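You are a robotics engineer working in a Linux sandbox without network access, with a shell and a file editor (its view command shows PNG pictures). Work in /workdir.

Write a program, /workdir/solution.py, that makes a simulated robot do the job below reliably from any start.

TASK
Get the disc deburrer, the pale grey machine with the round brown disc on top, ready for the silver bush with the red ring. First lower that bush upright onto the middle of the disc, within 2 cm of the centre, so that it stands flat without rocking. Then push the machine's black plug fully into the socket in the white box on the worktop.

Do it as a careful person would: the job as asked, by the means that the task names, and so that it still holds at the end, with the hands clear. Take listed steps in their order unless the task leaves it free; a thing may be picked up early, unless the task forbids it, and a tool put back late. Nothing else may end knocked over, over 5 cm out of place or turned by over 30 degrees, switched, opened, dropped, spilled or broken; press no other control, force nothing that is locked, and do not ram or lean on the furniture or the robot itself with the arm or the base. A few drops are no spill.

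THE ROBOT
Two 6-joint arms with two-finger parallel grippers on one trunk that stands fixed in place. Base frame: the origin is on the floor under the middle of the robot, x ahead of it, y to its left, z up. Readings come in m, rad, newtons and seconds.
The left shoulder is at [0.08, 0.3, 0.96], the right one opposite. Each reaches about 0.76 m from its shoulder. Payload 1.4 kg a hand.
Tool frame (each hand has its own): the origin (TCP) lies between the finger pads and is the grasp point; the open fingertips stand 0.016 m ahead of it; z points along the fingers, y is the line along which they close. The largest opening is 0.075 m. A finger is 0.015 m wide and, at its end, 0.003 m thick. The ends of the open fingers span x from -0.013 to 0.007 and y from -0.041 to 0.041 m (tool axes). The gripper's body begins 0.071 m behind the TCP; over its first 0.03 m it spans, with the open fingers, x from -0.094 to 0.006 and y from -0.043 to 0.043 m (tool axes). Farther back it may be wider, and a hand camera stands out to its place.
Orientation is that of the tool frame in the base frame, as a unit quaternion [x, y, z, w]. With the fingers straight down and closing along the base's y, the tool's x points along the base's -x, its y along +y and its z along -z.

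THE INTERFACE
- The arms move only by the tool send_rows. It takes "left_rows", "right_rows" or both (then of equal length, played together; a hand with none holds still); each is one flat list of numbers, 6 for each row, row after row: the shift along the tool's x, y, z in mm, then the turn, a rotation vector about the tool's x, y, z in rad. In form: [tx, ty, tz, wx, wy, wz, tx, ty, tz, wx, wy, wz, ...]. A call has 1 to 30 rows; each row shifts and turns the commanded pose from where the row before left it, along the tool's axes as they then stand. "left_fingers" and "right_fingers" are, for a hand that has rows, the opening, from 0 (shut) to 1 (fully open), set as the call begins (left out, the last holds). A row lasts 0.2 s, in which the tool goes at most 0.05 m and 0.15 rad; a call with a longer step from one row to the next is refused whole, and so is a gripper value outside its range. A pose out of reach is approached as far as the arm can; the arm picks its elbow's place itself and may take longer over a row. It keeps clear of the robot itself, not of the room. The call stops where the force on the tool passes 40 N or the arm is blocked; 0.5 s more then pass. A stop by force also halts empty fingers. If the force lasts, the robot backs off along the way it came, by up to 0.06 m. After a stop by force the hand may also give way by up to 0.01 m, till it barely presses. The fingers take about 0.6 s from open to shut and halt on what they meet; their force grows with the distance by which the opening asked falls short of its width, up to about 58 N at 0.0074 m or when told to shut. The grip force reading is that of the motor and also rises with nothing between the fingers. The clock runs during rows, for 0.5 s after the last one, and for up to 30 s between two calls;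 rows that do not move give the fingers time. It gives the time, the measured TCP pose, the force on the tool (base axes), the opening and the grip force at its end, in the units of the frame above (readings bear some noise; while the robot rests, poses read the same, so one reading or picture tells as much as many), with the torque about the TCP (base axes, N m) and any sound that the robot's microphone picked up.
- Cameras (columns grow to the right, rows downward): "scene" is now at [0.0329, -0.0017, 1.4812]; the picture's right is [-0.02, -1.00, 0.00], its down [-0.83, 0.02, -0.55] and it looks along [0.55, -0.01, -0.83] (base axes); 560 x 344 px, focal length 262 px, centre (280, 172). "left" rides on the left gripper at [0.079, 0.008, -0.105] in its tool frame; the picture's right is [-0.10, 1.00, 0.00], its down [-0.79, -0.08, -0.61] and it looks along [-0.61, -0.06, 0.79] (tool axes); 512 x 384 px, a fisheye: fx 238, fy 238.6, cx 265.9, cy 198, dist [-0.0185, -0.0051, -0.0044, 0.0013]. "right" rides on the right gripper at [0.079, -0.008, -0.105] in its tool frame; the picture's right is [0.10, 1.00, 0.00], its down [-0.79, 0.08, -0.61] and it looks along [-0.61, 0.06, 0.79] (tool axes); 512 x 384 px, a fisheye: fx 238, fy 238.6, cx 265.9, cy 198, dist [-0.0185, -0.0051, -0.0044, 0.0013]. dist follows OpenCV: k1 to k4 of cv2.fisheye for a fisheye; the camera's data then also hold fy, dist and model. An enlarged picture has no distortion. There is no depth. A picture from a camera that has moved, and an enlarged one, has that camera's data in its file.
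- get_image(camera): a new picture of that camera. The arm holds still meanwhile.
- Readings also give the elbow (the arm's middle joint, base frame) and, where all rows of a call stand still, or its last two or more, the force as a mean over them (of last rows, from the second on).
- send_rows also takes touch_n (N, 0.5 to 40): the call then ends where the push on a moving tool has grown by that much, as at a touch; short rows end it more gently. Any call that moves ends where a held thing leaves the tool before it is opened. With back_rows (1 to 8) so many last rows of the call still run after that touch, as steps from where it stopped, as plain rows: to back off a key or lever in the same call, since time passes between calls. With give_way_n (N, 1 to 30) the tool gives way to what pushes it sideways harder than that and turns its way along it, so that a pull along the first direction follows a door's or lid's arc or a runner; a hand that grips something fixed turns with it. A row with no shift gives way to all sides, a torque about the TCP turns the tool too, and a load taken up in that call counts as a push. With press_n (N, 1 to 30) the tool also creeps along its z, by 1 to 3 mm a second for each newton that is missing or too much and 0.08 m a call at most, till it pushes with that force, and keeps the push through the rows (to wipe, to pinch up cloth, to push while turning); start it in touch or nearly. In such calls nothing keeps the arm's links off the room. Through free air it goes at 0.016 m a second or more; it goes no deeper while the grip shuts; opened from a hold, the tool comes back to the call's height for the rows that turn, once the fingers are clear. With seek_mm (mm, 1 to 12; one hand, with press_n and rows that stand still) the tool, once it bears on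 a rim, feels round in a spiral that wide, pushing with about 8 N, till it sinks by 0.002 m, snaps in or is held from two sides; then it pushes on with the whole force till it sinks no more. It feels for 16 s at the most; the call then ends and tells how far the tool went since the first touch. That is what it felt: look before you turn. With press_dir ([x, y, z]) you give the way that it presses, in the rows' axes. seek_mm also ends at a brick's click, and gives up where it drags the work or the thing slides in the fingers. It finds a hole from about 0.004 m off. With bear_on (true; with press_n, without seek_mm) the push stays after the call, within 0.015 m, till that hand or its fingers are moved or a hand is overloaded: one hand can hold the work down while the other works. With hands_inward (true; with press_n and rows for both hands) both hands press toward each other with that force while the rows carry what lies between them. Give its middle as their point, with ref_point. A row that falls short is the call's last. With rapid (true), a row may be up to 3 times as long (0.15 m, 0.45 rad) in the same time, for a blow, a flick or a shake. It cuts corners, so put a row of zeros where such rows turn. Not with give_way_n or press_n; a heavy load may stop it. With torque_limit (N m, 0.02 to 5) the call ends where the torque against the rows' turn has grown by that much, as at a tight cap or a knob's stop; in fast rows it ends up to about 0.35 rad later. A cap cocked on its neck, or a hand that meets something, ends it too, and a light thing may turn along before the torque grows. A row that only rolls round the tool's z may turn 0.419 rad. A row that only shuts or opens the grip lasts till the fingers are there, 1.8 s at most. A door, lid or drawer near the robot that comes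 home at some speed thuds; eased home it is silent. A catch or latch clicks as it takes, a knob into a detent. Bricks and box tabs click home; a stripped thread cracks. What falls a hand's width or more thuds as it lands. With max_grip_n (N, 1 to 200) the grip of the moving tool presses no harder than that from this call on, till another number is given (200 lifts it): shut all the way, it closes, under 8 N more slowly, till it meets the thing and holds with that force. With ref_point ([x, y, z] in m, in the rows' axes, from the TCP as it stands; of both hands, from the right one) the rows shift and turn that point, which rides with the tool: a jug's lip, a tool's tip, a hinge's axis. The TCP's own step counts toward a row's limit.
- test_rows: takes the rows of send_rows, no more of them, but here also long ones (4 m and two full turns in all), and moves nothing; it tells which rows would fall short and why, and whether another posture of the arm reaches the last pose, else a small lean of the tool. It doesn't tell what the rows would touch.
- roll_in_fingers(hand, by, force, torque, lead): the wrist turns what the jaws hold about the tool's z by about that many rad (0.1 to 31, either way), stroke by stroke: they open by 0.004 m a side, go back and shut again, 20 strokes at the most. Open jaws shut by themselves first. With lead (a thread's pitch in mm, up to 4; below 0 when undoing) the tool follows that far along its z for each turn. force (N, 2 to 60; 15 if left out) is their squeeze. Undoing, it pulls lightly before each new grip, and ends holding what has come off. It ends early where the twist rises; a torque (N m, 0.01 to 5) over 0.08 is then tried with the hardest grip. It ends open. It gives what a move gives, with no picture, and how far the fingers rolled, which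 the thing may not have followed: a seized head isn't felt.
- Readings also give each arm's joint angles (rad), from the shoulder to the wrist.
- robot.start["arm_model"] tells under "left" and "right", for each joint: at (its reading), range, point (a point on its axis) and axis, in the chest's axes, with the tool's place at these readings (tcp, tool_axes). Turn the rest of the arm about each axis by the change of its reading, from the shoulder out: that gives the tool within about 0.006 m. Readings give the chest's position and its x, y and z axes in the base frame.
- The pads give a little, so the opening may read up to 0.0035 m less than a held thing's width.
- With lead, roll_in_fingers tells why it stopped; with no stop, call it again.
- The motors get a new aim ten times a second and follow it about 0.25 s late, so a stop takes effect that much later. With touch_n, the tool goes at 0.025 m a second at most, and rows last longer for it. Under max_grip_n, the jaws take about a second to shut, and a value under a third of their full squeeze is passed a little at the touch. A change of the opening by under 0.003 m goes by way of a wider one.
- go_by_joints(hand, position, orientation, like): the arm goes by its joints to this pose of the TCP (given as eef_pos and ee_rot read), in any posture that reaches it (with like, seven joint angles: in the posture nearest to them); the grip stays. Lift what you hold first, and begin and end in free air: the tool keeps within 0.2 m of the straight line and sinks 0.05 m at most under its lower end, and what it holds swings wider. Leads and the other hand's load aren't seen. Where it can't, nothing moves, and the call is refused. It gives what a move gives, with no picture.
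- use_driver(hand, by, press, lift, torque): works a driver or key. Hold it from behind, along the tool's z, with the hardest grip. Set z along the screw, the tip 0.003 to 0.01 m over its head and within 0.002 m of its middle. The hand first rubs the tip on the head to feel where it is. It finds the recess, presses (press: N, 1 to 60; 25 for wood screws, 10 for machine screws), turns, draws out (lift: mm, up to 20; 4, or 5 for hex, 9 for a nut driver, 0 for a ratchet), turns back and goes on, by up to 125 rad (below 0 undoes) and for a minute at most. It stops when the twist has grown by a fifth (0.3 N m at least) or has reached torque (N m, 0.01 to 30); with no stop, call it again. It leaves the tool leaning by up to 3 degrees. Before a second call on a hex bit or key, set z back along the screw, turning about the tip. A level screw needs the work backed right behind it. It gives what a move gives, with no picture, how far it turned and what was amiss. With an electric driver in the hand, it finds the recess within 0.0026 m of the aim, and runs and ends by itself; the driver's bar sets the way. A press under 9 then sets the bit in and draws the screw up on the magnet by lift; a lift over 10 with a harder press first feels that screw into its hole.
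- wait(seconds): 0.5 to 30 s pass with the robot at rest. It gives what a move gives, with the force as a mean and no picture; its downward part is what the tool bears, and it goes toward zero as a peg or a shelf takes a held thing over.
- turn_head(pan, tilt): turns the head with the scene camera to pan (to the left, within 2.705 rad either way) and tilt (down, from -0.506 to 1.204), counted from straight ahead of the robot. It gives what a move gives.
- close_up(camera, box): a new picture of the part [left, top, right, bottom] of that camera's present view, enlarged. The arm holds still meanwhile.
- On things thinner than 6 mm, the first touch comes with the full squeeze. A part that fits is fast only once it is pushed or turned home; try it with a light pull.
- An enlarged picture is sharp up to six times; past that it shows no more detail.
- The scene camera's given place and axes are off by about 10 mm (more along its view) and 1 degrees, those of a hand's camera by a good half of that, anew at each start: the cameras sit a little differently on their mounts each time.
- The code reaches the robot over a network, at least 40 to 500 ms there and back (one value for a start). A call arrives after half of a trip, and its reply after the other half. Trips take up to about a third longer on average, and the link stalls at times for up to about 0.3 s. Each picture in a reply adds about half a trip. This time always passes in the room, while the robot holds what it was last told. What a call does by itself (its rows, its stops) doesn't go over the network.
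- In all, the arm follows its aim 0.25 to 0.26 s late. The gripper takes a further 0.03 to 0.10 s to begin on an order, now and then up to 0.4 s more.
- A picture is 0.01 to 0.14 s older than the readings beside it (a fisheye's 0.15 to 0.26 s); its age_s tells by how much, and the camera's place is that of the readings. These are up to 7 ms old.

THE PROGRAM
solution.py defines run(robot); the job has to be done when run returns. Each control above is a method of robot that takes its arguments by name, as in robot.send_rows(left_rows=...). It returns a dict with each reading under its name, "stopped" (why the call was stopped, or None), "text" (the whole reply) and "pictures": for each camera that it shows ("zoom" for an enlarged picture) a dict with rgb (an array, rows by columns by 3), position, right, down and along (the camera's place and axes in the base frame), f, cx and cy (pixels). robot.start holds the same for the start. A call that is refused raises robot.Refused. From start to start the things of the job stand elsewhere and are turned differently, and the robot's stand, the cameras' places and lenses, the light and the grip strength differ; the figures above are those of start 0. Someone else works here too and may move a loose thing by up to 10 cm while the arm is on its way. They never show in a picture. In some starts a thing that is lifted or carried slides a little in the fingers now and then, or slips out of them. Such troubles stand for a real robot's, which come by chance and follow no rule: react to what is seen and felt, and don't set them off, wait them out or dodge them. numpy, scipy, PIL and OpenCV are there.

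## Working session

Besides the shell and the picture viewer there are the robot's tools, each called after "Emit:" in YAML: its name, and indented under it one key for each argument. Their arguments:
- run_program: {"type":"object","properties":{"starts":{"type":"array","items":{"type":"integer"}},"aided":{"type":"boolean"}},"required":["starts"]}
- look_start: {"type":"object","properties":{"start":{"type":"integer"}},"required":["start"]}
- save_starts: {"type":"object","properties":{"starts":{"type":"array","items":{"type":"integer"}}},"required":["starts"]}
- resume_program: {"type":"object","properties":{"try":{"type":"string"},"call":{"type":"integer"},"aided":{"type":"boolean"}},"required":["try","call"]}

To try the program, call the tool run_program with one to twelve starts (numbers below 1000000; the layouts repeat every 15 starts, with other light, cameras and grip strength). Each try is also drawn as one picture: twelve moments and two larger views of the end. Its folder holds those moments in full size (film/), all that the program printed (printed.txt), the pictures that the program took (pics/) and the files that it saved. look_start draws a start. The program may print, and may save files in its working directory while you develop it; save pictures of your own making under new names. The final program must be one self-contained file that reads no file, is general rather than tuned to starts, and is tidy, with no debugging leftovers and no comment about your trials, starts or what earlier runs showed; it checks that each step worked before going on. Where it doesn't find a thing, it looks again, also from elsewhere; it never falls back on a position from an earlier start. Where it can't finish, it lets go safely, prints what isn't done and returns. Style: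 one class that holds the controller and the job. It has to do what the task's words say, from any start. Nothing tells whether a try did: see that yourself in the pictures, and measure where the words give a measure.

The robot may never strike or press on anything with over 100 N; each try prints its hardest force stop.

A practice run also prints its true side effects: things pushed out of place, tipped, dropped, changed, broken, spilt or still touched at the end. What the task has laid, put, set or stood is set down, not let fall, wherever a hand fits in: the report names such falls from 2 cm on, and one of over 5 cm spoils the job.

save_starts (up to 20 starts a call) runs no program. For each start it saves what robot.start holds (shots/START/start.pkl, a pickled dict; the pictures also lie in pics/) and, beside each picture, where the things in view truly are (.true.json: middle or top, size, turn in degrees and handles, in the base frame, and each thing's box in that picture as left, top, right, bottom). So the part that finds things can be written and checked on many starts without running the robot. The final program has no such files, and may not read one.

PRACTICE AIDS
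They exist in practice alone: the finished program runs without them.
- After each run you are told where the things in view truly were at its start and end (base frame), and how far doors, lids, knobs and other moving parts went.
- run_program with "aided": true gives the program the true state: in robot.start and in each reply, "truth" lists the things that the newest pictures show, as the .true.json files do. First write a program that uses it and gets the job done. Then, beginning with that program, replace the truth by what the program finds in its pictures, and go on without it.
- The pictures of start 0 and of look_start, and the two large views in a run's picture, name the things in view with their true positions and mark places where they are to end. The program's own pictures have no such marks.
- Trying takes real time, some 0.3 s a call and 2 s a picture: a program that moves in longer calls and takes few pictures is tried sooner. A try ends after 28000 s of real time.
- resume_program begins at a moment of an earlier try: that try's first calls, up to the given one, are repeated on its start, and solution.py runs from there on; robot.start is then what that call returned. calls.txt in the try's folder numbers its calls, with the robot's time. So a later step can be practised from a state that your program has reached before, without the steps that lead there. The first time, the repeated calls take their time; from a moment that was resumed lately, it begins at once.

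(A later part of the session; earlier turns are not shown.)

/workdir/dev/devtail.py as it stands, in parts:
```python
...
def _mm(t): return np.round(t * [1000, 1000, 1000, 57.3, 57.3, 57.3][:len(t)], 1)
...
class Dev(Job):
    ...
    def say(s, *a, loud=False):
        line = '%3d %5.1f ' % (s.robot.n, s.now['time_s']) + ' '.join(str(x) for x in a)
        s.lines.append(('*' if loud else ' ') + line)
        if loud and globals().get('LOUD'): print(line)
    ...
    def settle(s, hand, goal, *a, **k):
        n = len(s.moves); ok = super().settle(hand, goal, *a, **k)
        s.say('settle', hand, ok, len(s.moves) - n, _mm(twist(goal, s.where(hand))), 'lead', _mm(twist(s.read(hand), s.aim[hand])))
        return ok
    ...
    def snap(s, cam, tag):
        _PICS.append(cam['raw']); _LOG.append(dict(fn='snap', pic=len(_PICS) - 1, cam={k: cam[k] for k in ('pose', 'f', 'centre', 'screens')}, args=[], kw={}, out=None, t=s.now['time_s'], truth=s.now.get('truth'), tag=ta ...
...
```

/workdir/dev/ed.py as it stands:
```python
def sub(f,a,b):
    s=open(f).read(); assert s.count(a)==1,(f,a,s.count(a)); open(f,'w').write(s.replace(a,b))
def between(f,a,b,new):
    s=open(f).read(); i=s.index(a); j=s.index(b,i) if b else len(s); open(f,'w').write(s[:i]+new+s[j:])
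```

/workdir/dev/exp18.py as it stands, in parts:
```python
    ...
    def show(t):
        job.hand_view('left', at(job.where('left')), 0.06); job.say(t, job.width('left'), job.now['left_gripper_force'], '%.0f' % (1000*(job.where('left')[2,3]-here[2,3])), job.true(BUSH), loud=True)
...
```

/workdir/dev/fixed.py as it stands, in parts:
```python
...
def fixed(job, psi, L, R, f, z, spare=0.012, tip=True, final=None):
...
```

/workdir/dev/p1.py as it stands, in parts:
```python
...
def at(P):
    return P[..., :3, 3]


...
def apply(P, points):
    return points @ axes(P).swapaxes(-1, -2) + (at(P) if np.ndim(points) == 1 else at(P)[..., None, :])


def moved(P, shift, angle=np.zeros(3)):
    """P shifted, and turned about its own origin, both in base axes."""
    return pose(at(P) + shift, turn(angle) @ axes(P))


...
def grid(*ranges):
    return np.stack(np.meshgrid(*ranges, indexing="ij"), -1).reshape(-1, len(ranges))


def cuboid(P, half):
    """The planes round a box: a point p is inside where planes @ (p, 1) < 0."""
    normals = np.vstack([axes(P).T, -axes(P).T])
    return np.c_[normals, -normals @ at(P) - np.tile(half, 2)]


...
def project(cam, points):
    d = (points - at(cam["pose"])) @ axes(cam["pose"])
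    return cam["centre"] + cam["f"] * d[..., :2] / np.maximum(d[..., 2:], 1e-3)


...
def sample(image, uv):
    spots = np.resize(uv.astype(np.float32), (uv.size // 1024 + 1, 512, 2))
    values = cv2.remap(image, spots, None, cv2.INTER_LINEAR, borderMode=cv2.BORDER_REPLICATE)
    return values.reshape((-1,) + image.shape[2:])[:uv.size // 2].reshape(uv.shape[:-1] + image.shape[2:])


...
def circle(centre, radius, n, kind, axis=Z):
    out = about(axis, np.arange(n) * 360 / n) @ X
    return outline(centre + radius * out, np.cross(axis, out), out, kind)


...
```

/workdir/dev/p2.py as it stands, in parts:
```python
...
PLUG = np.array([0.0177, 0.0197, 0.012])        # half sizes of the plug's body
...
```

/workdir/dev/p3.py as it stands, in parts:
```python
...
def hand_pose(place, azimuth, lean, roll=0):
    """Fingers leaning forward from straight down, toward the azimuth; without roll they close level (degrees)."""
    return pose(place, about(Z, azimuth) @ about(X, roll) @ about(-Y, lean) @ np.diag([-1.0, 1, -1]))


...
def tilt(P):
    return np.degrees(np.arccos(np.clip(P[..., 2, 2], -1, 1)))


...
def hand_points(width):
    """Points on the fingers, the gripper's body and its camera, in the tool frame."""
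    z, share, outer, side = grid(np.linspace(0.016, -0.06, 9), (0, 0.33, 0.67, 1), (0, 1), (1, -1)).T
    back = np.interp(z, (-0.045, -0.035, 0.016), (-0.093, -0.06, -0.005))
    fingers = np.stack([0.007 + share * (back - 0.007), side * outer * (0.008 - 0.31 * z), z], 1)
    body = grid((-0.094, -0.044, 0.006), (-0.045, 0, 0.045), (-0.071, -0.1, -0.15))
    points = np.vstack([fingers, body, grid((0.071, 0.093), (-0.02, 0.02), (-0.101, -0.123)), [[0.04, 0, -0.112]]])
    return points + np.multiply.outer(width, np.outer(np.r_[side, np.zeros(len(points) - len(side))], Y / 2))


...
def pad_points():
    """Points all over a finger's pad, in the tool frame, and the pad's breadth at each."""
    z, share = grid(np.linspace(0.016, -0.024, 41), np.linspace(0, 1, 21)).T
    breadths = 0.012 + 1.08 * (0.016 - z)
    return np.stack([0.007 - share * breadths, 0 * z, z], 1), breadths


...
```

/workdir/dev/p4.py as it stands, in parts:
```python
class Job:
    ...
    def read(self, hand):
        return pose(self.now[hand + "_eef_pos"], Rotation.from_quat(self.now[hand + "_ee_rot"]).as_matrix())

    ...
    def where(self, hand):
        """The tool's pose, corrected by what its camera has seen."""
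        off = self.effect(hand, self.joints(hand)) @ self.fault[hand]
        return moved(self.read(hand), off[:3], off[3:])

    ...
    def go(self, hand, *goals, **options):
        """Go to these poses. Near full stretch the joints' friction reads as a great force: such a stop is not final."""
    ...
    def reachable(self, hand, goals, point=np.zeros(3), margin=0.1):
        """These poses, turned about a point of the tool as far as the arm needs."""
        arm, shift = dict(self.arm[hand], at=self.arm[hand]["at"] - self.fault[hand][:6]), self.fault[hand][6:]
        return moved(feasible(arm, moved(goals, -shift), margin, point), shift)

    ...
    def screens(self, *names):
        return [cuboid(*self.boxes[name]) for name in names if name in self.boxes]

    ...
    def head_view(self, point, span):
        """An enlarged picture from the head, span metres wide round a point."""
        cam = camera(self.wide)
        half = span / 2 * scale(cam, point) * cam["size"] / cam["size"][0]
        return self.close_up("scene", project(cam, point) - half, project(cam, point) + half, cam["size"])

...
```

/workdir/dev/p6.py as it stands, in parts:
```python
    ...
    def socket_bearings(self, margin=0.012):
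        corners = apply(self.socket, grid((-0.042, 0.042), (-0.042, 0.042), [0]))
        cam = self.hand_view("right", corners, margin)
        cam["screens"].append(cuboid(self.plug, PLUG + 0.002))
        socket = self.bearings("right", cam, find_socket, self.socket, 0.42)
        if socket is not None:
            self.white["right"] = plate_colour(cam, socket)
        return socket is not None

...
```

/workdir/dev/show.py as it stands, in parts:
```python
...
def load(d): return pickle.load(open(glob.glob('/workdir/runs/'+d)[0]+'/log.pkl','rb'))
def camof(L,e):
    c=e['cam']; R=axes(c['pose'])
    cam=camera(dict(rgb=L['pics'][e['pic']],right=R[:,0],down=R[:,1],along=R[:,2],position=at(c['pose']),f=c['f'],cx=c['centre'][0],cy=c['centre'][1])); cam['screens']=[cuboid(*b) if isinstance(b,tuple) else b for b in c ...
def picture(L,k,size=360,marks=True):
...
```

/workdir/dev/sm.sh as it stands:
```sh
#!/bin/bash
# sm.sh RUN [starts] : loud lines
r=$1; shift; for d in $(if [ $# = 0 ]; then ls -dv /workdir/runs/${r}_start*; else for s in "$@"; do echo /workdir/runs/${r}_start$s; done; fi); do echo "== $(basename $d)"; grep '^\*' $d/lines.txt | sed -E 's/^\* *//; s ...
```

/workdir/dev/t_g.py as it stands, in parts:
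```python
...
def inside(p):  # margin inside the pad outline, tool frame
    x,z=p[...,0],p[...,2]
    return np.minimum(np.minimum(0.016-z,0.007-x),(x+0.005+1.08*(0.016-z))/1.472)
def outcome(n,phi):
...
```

Emit:
resume_program:
  try: "063_start14"
  call: 86
  aided: true

```text
start 14: the program ran to its end; ended at 160 s after 17 calls; force stops 0; side effects: deburrer plug is still touched; picture: runs/065_start14/film.png
truly, at the start (base frame, m): red-ringed short bush middle [0.5, 0.163, 0.899], turned 71.0 degrees; abrasive disc middle [0.547, 0.0, 0.961], turned to 0.0 degrees (shut 0.0, open 360.0); disc deburrer plug middle [0.594, -0.179, 0.891], turned -77.0 degrees; socket middle [0.507, -0.147, 0.898], turned 90.0 degrees; disc deburrer cord middle [0.583, -0.143, 0.89]; suction head middle [0.545, -0.53, 0.89], turned 90.0 degrees; vent button middle [0.545, -0.53, 0.922], slid to -0.0 (shut 0.0, open 0.003); reject bin middle [0.59, 0.26, 0.915], turned 90.0 degrees; machined bush middle [0.75, -0.142, 0.902], turned 90.0 degrees; finished part carrier middle [0.75, -0.11, 0.876], turned 90.0 degrees; square cover plate middle [0.826, -0.31, 0.871], turned 86.0 degrees; square cover plate middle [0.828, -0.415, 0.871], turned 91.0 degrees; black nest plate middle [0.449, -0.737, 0.8], turned 90.0 degrees; machined bush middle [0.818, -0.142, 0.902], turned 90.0 degrees
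truly, at the end (base frame, m): red-ringed short bush middle [0.549, -0.002, 0.995], turned 55.0 degrees; abrasive disc middle [0.547, 0.0, 0.961], turned to -0.1 degrees (shut 0.0, open 360.0); disc deburrer plug middle [0.587, -0.192, 0.89], turned -136.0 degrees; socket middle [0.507, -0.147, 0.898], turned 90.0 degrees; disc deburrer cord middle [0.585, -0.136, 0.9]; machined bush middle [0.75, -0.142, 0.902], turned 90.0 degrees; finished part carrier middle [0.75, -0.11, 0.876], turned 90.0 degrees; machined bush middle [0.818, -0.142, 0.902], turned 90.0 degrees; square cover plate middle [0.826, -0.31, 0.871], turned 86.0 degrees; reject bin middle [0.59, 0.26, 0.915], turned 90.0 degrees; machined bush middle [0.818, -0.077, 0.902], turned 90.0 degrees; square cover plate middle [0.828, -0.415, 0.871], turned 91.0 degrees; suction head middle [0.545, -0.53, 0.89], turned 90.0 degrees; parts scale middle [0.82, 0.09, 0.879], turned 90.0 degrees
truly, parts that move: abrasive disc turns from 0 (shut) to 360 (open) degrees: 0 at the start, -0.1 to 0 on the way, -0.1 at the end; vent button slides from 0 (shut) to 3 (open) mm: -0 at the start, -0 to -0 on the way, -0 at the end; deburrer power button slides from 0 (shut) to 3 (open) mm: -0 at the start, -0 to -0 on the way, -0 at the end
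```

```bash
cd /workdir/dev; W=160 bash sm.sh 065; python3 - <<'E'
exec(open('/workdir/dev/show.py').read().split("if __name__")[0])
L=load('065_start14'); S=[e for e in L['log'] if e['fn']=='snap']; x=pickle.load(open('/workdir/runs/065_start14/x.pkl','rb'))
cam=camof(L,S[0]); im=gam(L['pics'][S[0]['pic']],0.6).copy(); im=cv2.resize(im,None,fx=1.4,fy=1.4)
for s in (1,-1):
    pts=np.array([[0.007,0,-0.035],[0.007,0,0.016],[-0.005,0,0.016],[-0.06,0,-0.035]])+[0,s*x['width']/2,0]
    cv2.polylines(im,[(project(cam,apply(x['here'],pts))*1.4).astype(np.int32)],False,(255,0,0),1)
for p in apply(x['plug'],grid((-1,1),(-1,1),(-1,1))*PLUG): cv2.circle(im,tuple((project(cam,p)*1.4).astype(int).tolist()),2,(0,255,0),-1)
ims=[cv2.resize(picture(L,e['pic'],240),(240,240)) for e in S[1:5]]
right=np.vstack([np.hstack(ims[:2]),np.hstack(ims[2:])])
cv2.imwrite('t.png',np.hstack([im[:480],right])[...,::-1])
print(np.round(at(inv(x['plug'])@x['here'])*1000,1))
E
```

```text
== 065_start14
91 0.048 0.0479 0.7 T [79 -46 -19] yaw -130 tilt 34
94 0.044 0.0443 0.1 T [78 -44 -17] yaw -137 tilt 29
97 0.041 0.0421 4.3 T [78 -44 -17] yaw -135 tilt 29
98 right False the held thing left the tool; the commanded pose is no []
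100 0.038 0.0382 2.4 T [80 -48 -18] yaw -134 tilt 31
103 0.034 0.0338 0.5 T [80 -45 -19] yaw -136 tilt 28
[28.3 -2.2  5.3]
```

View /workdir/dev/t.png

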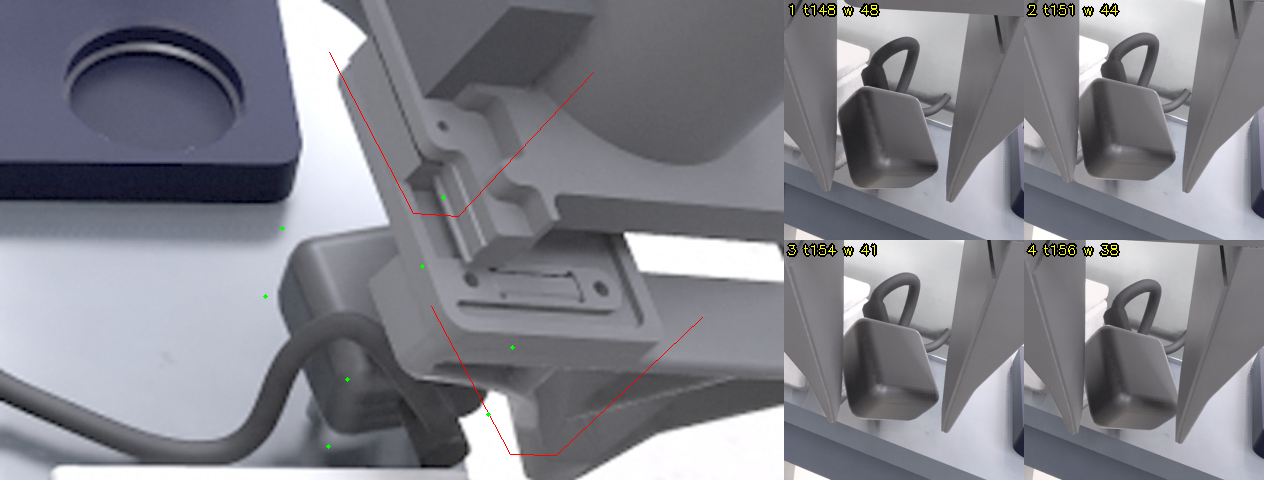

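```bash
cd /workdir/dev; cat pinch.py - <<'E' | bash mk.sh
RESUME=('048_start10',64)
def main(job):
    S=at(job.socket)
    job.go('right', job.reachable('right',moved(job.where('right'),0.05*Z)))
    job.go('right', hand_pose(S+[-0.1,0,0.08],0,10), opening=0)
    for depth in (0.007,0.014,0.021,0.028):
        start=job.socket@hand_pose(np.array([-0.042-0.012-1.1*depth,0,0.016-depth]),0,10)
        job.go('right',start,speed=0.08); job.settle('right',start,0.002,3)
        job.socket_bearings()
        for k in range(6):
            job.go('right',moved(start,(0.007*(k+1)+0.004)*X),speed=0.04)
            edge=apply(inv(job.where('right'))@job.socket,np.array([-0.042,0,0]))
            if k>2: job.say('depth %.0f k %d edge in tool'%(depth*1000,k),_mm(edge),'lead',_mm(at(job.aim['right'])-at(job.read('right'))),loud=True)
        job.snap(job.head_view(S-0.04*X,0.16),'touch')
        job.go('right',moved(start,-0.01*X),speed=0.08)
E
```

```text
(no output)
```

Emit:
resume_program:
  try: "048_start10"
  call: 64
  aided: true

```text
start 10: the program ran to its end; ended at 172 s after 47 calls; force stops 0; side effects: none; picture: runs/066_start10/film.png
truly, at the start (base frame, m): red-ringed short bush middle [0.524, 0.077, 0.899], turned 143.0 degrees; abrasive disc middle [0.547, -0.05, 0.961], turned to 0.0 degrees (shut 0.0, open 360.0); disc deburrer plug middle [0.599, -0.232, 0.891], turned 114.0 degrees; socket middle [0.507, -0.197, 0.898], turned 90.0 degrees; disc deburrer cord middle [0.617, -0.189, 0.887]; reject bin middle [0.59, 0.21, 0.915], turned 90.0 degrees; suction head middle [0.545, -0.58, 0.89], turned 90.0 degrees; vent button middle [0.545, -0.58, 0.922], slid to -0.0 (shut 0.0, open 0.003); machined bush middle [0.75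, -0.192, 0.902], turned 90.0 degrees; finished part carrier middle [0.75, -0.16, 0.876], turned 90.0 degrees; square cover plate middle [0.826, -0.36, 0.871], turned 86.0 degrees; machined bush middle [0.818, -0.192, 0.902], turned 90.0 degrees
truly, at the end (base frame, m): red-ringed short bush middle [0.539, -0.045, 0.995], turned 153.0 degrees; abrasive disc middle [0.547, -0.05, 0.961], turned to 0.1 degrees (shut 0.0, open 360.0); disc deburrer plug middle [0.599, -0.232, 0.891], turned 114.0 degrees; socket middle [0.507, -0.197, 0.898], turned 90.0 degrees; disc deburrer cord middle [0.617, -0.189, 0.887]; reject bin middle [0.59, 0.21, 0.915], turned 90.0 degrees; machined bush middle [0.75, -0.192, 0.902], turned 90.0 degrees; finished part carrier middle [0.75, -0.16, 0.876], turned 90.0 degrees; machined bush middle [0.818, -0.192, 0.902], turned 90.0 degrees; suction head middle [0.545, -0.58, 0.89], turned 90.0 degrees; vent button middle [0.545, -0.58, 0.922], slid to -0.0 (shut 0.0, open 0.003); machined bush middle [0.818, -0.127, 0.902], turned 90.0 degrees; square cover plate middle [0.826, -0.36, 0.871], turned 86.0 degrees
truly, parts that move: abrasive disc turns from 0 (shut) to 360 (open) degrees: 0 at the start, 0 to 0.1 on the way, 0.1 at the end; vent button slides from 0 (shut) to 3 (open) mm: -0 at the start, -0 to -0 on the way, -0 at the end
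```

```bash
cd /workdir/dev; W=160 bash sm.sh 066; grep bearings ../runs/066_start10/lines.txt
```

```text
== 066_start10
74 depth 7 k 3 edge in tool [-8.9 -1 12.2] lead [22.3 -1.4 -3.4]
75 depth 7 k 4 edge in tool [-8.9 -1.1 11.9] lead [29 -1.5 -3.6]
76 depth 7 k 5 edge in tool [-8.3 -1.1 12.2] lead [35 -1.6 -4.5]
85 depth 14 k 3 edge in tool [-14.1 -0.7 6.5] lead [19.3 -1.1 -3.9]
86 depth 14 k 4 edge in tool [-13.8 -0.8 6.3] lead [25.8 -1.2 -4.4]
87 depth 14 k 5 edge in tool [-13.6 -0.7 6.3] lead [32.4 -1.1 -4.9]
96 depth 21 k 3 edge in tool [-19.8 -1.8 0.1] lead [16.6 -2.1 -3.5]
97 depth 21 k 4 edge in tool [-19.9 -1.5 -0.2] lead [23.6 -1.8 -4.1]
98 depth 21 k 5 edge in tool [-19.6 -1.7 -0.2] lead [30.4 -2 -4.9]
107 depth 28 k 3 edge in tool [-25.9 -1.6 -6.6] lead [14 -1.9 -2.8]
108 depth 28 k 4 edge in tool [-25.7 -1.5 -6.8] lead [21 -1.8 -3.6]
109 depth 28 k 5 edge in tool [-25.5 -1.4 -6.7] lead [28 -1.7 -4.5]
  70 117.6 bearings right False 0.77 0.19 [0. 0. 0. 0. 0. 0.]
  81 132.4 bearings right False 0.72 0.14 [0. 0. 0. 0. 0. 0.]
  92 146.8 bearings right False 0.71 0.11 [0. 0. 0. 0. 0. 0.]
 103 160.7 bearings right False 0.75 0.10 [0. 0. 0. 0. 0. 0.]
```

```bash
cd /workdir/dev
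cp -r /workdir/dev/p?.py old/v48/ 2>/dev/null; python3 - <<'E'
from ed import *
sub('p3.py',"(-0.093, -0.06, -0.005)","(-0.093, -0.053, -0.005)")
sub('p3.py',"breadths = 0.012 + 1.08 * (0.016 - z)","breadths = 0.012 + 0.9 * (0.016 - z)")
E
sed -i 's/1.08\*(0.016-z))\/1.472/0.9*(0.016-z))\/1.345/' t_g.py
cat fixed.py - <<'E' | bash mk.sh
RESUME=('058_start11',70)
def main(job):
    fixed(job, 61, 52, 0, 0.0115, -0.005, 0.009)
E
```

```text
(no output)
```

Emit:
resume_program:
  try: "058_start11"
  call: 70
  aided: true

```text
start 11: the program ran to its end; ended at 318 s after 66 calls; force stops 0; side effects: deburrer plug was not pressed home; picture: runs/067_start11/film.png
truly, at the start (base frame, m): red-ringed short bush middle [0.511, 0.219, 0.899], turned 3.0 degrees; abrasive disc middle [0.597, 0.0, 0.961], turned to 0.0 degrees (shut 0.0, open 360.0); disc deburrer plug middle [0.666, -0.121, 0.891], turned -148.0 degrees; socket middle [0.557, -0.147, 0.898], turned 90.0 degrees; reject bin middle [0.64, 0.26, 0.915], turned 90.0 degrees; suction head middle [0.595, -0.53, 0.89], turned 90.0 degrees; disc deburrer cord middle [0.642, -0.119, 0.892]; vent button middle [0.595, -0.53, 0.922], slid to -0.0 (shut 0.0, open 0.003); machined bush middle [0.8, -0.142, 0.902], turned 90.0 degrees; finished part carrier middle [0.8, -0.11, 0.876], turned 90.0 degrees
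truly, at the end (base frame, m): red-ringed short bush middle [0.593, 0.002, 0.995], turned 0.0 degrees; abrasive disc middle [0.597, 0.0, 0.961], turned to 2.7 degrees (shut 0.0, open 360.0); disc deburrer plug middle [0.648, -0.167, 0.891], turned 159.0 degrees; socket middle [0.557, -0.147, 0.898], turned 90.0 degrees; disc deburrer cord middle [0.633, -0.14, 0.907]; reject bin middle [0.64, 0.26, 0.915], turned 90.0 degrees; suction head middle [0.595, -0.53, 0.89], turned 90.0 degrees; machined bush middle [0.8, -0.142, 0.902], turned 90.0 degrees; finished part carrier middle [0.8, -0.11, 0.876], turned 90.0 degrees; square cover plate middle [0.876, -0.31, 0.871], turned 86.0 degrees; machined bush middle [0.868, -0.142, 0.902], turned 90.0 degrees; square cover plate middle [0.878, -0.415, 0.871], turned 91.0 degrees
truly, parts that move: abrasive disc turns from 0 (shut) to 360 (open) degrees: 0 at the start, 0 to 2.7 on the way, 2.7 at the end; vent button slides from 0 (shut) to 3 (open) mm: -0 at the start, -0 to -0 on the way, -0 at the end; parts scale tare button slides from 0 (shut) to 2 (open) mm: -0 at the start, -0 to -0 on the way, -0 at the end
```

```bash
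cd /workdir/dev; W=140 bash sm.sh 067; grep -E 'plug (lifted|over|aim|pushed|across)|held|settle|bear' ../runs/067_start11/lines.txt | cut -c1-130 | tail -22; python3 show.py 260 '067_start11@3:13'
```

```text
== 067_start11
70 fixed e 122 short 0 gap -0.4 open 66 seat 0.99
76 fixed e 122 short 1.3 gap 0.7 open 66 seat 0.98
89 width 57 for 57.2 T [119 30 -17] yaw -148 tilt 3
92 seating 1.05
109 aimed [4.4 3.4 5.8] T [1 4 22] yaw 90 tilt 8
117 pushed 10 [13.9 9.7 4.5] sunk -0 T [7 7 22] yaw 89 tilt 11
125 stand T [123 42 45] yaw -149 tilt 12
126 open T [91 -20 -18] yaw 159 tilt 81
136 sunk -0 T [91 -20 -18] yaw 159 tilt 81
  79 162.4 settle right True 2 [-0.3 -0.7  0.8 -0.6  0.7 -0. ] lead [ -2.4   1.3 -11.1  -0.6   1.1   0.2]
  81 163.9 bearings right True 0.61 0.81 [ 0.1 -0.  -0.2  0.1 -0.  -0. ]
  83 169.6 settle right True 1 [-1.3 -0.1 -0.4 -0.2  0.5 -0.1] lead [-1.2  1.2 -6.7 -0.4  0.6  0.3]
  86 174.5 settle right True 3 [ 1.   0.4  0.9 -0.  -0.2  0. ] lead [ 0.1  0.6 -6.1 -0.2  0.2  0.3]
  92 186.4 plug lifted 0.79 0.94 w29 [118.3  23.7   8.3] yaw -150 tilt 4 TRUE [117.  30.   8.] yaw -149.0 tilt 6
  92 186.4 held [-0.3 -0.9  1.1 -0.3  0.2  1. ] 0.057
 100 214.1 settle right False 3 [ 2.   1.5 -6.4  0.5 -0.6 -0. ] lead [-19.8 -10.5  31.6  -3.5   2.3   1.5]
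 102 215.6 bearings right False 0.41 1.00 [0. 0. 0. 0. 0. 0.]
 103 215.6 plug over 0.81 0.36 w17 [ 2.2  1.2 26.4] yaw 92 tilt 7 TRUE [ 2.  2. 22.] yaw 91.0 tilt 7
 103 215.6 held [ 0.2  2.   0.1 -1.6 -3.  -1.8] 0.0574
 105 220.1 settle right False 1 [ 2.7  3.5  0.4 -0.  -1.4  0.8] lead [-22.6 -14.1  31.3  -3.    2.8   1. ]
 107 221.8 bearings right False 0.41 0.81 [0. 0. 0. 0. 0. 0.]
 108 221.8 plug aim 0.79 0.44 w20 [ 1.5  2.3 26.5] yaw 91 tilt 9 TRUE [ 1.  3. 22.] yaw 90.0 tilt 8
 108 221.8 held [-0.1  0.1  0.2 -1.1 -0.2  0.1] 0.0574
 109 221.8 settle right False 0 [ 3.4  3.7  2.8 -0.5 -1.5  1.4] lead [-22.6 -14.1  31.   -3.    2.9   1. ]
 115 238.3 bearings right False 0.35 0.88 [0. 0. 0. 0. 0. 0.]
 116 238.3 plug pushed 0.84 0.15 w9 [ 8.6  6.9 24.2] yaw 90 tilt 10 TRUE [ 7.  7. 22.] yaw 89.0 tilt 11
 117 238.3 plug pushed 0.84 0.15 w6 [ 8.5  6.7 24.2] yaw 91 tilt 10 TRUE [ 7.  7. 22.] yaw 89.0 tilt 11
 125 270.8 settle right False 1 [14.5 12.2 48.3  3.6 -6.7  0.9] lead [-29.6 -25.3 -91.2  -7.1  14.1  -2.1]
 125 270.8 settle right False 0 [14.1 12.  56.3  3.7 -7.2  0.9] lead [-29.6 -25.3 -91.2  -7.1  14.1  -2.1]
 130 286.9 bearings right True 0.73 0.48 [-1.4  1.3 -1.4  0.3  0.3  0.3]
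 134 295.9 bearings right True 0.67 0.60 [-0.7  0.6  2.   0.  -0.3  0.1]
```

View /workdir/dev/t.png

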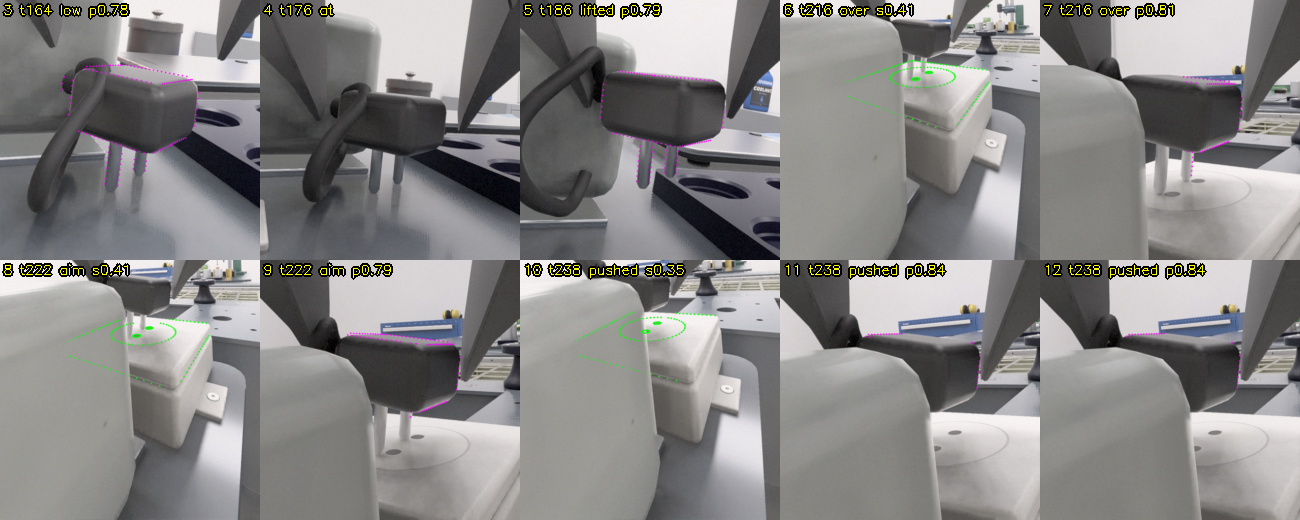

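```bash
cd /workdir/dev; python3 - <<'E'
from ed import *
sub('p6.py','''cam["screens"].append(cuboid(self.plug, PLUG + 0.002))''','''cam["screens"] += [cuboid(self.plug, PLUG + 0.002), *self.screens("case")]''')
E
cat fixed.py - <<'E' | bash mk.sh
RESUME=('058_start11',70)
def main(job):
    fixed(job, 67, 47, 0, 0.0083, -0.005, 0.009)
E
```

```text
(no output)
```

Emit:
resume_program:
  try: "058_start11"
  call: 70
  aided: true

```text
start 11: the program ran to its end; ended at 217 s after 27 calls; force stops 0; side effects: none; picture: runs/068_start11/film.png
truly, at the start (base frame, m): red-ringed short bush middle [0.511, 0.219, 0.899], turned 3.0 degrees; abrasive disc middle [0.597, 0.0, 0.961], turned to 0.0 degrees (shut 0.0, open 360.0); disc deburrer plug middle [0.666, -0.121, 0.891], turned -148.0 degrees; socket middle [0.557, -0.147, 0.898], turned 90.0 degrees; reject bin middle [0.64, 0.26, 0.915], turned 90.0 degrees; suction head middle [0.595, -0.53, 0.89], turned 90.0 degrees; disc deburrer cord middle [0.642, -0.119, 0.892]; vent button middle [0.595, -0.53, 0.922], slid to -0.0 (shut 0.0, open 0.003); machined bush middle [0.8, -0.142, 0.902], turned 90.0 degrees; finished part carrier middle [0.8, -0.11, 0.876], turned 90.0 degrees
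truly, at the end (base frame, m): red-ringed short bush middle [0.593, 0.002, 0.995], turned 0.0 degrees; abrasive disc middle [0.597, 0.0, 0.961], turned to 2.7 degrees (shut 0.0, open 360.0); disc deburrer plug middle [0.683, -0.102, 0.892], turned -128.0 degrees; socket middle [0.557, -0.147, 0.898], turned 90.0 degrees; disc deburrer cord middle [0.641, -0.122, 0.894]; reject bin middle [0.64, 0.26, 0.915], turned 90.0 degrees; suction head middle [0.595, -0.53, 0.89], turned 90.0 degrees; machined bush middle [0.8, -0.143, 0.902], turned 90.0 degrees; finished part carrier middle [0.8, -0.11, 0.876], turned 90.0 degrees; square cover plate middle [0.876, -0.31, 0.871], turned 86.0 degrees; machined bush middle [0.868, -0.143, 0.902], turned 90.0 degrees; square cover plate middle [0.878, -0.415, 0.871], turned 91.0 degrees
truly, parts that move: abrasive disc turns from 0 (shut) to 360 (open) degrees: 0 at the start, 0 to 2.7 on the way, 2.7 at the end; vent button slides from 0 (shut) to 3 (open) mm: -0 at the start, -0 to -0 on the way, -0 at the end; parts scale tare button slides from 0 (shut) to 2 (open) mm: -0 at the start, -0 to -0 on the way, -0 at the end
```

```bash
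cd /workdir/dev; W=140 bash sm.sh 068; grep -E 'plug (lifted|over|aim|pushed|across)|held|settle|bear' ../runs/068_start11/lines.txt | cut -c1-130 | sed -n '6,24p'; python3 show.py 260 '068_start11@4:14'
```

```text
== 068_start11
70 fixed e 122 short 0 gap -4.2 open 66 seat 2.72
77 fixed e 123 short 4.2 gap -4.1 open 66 seat 2.72
86 width 0 for 57.5 T [133 29 -18] yaw -124 tilt 16
87 open T [127 44 -18] yaw -128 tilt 47
97 sunk -0 T [126 45 -17] yaw -128 tilt 50
  84 167.1 settle right False 0 [ 2.2  0.3 52.4  2.8 -4.9  0.1] lead [ -8.8  -0.  -60.1  -4.4   5.8  -0.5]
  91 187.3 bearings right True 0.74 0.44 [-1.3  2.8 -4.   0.2  0.4  0.5]
  95 196.2 bearings right True 0.65 0.59 [-0.7  0.3  2.  -0.1 -0.3  0.1]
```

View /workdir/dev/t.png

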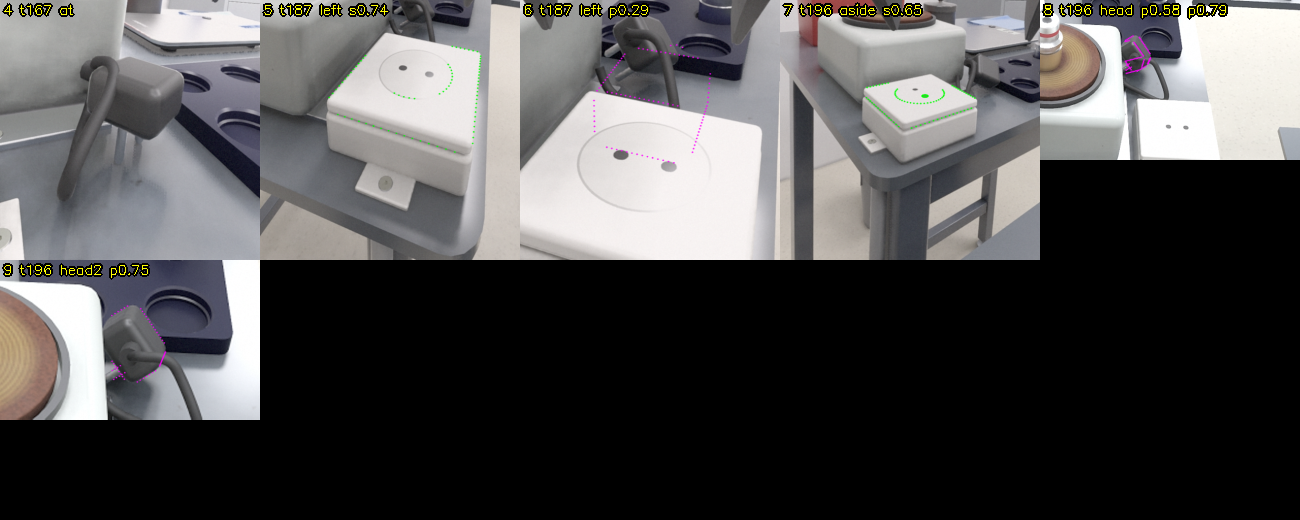

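```bash
cd /workdir/dev; export OMP_NUM_THREADS=1; cat > t_top.py <<'E'
exec(open('/workdir/dev/show.py').read().split("if __name__")[0])
rows=[]
for d in sorted(glob.glob('/workdir/runs/0[45]*_start*')):
    n=d.split('/')[-1]
    try: L=load(n)
    except Exception: continue
    out=[]
    for tag in ('head2','hover'):
        E=[e for e in L['log'] if e['tag']==tag and e['fn']=='find_plug' and e['out']['score']>0.55]
        if not E or tilt(E[0]['out']['pose'])>20: out.append(None); continue
        e=E[0]; cam=camof(L,e); P=e['out']['pose']
        g=lambda pts: sample(cam['grey'],project(cam,apply(P,pts)))
        ref=np.median(g(grid(np.linspace(-.01,.01,5),np.linspace(0.002,.012,3),[0.012])))
        out.append([np.percentile(np.abs(np.log(g(grid(s*np.linspace(.004,.012,5),np.linspace(-.013,-.005,5),[0.012]))/ref)),85) for s in (1,-1)])
    if out[0]: rows.append((int(n.split('start')[1])%15,n,out))
rows.sort(key=lambda r:r[0]); last=None
for k,n,o in rows:
    print(('\n%2d '%k if k!=last else ' | ')+n[1:3]+' '+' '.join('--' if v is None else '%2.0f,%2.0f'%(100*v[0],100*v[1]) for v in o),end=''); last=k
E
python3 t_top.py
```

```text
 0 46  5, 1 107,26 | 47  1, 1 14,10
 1 46  2,10 24, 9 | 47  2, 9 21, 9 | 49  1,10 21, 8
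 2 46  2,19 18, 3 | 49  1, 2 15, 3
 3 41  3, 1  5, 3 | 47  2,22 10,12 | 49  2, 2  6, 2
 4 46  2, 1  8, 8 | 47  2, 1  6, 7
 5 58  2, 3 12, 5
 6 47  2, 2  4,10
 7 46  2,23  7,10 | 48  2,20  7, 5
 8 48  5,66 15,29 | 49  2,65 14,30
 9 46  2, 2 15, 9 | 48  2, 3 21, 9
10 48  2, 3  7,14
11 58 74, 3 61,22
12 48  1, 1  4,14
13 41  2,22  9, 7 | 48  2, 1  8, 7 | 49  3, 1  7, 6
14 48  5,72 21,31 | 58  5,72 15,27
```

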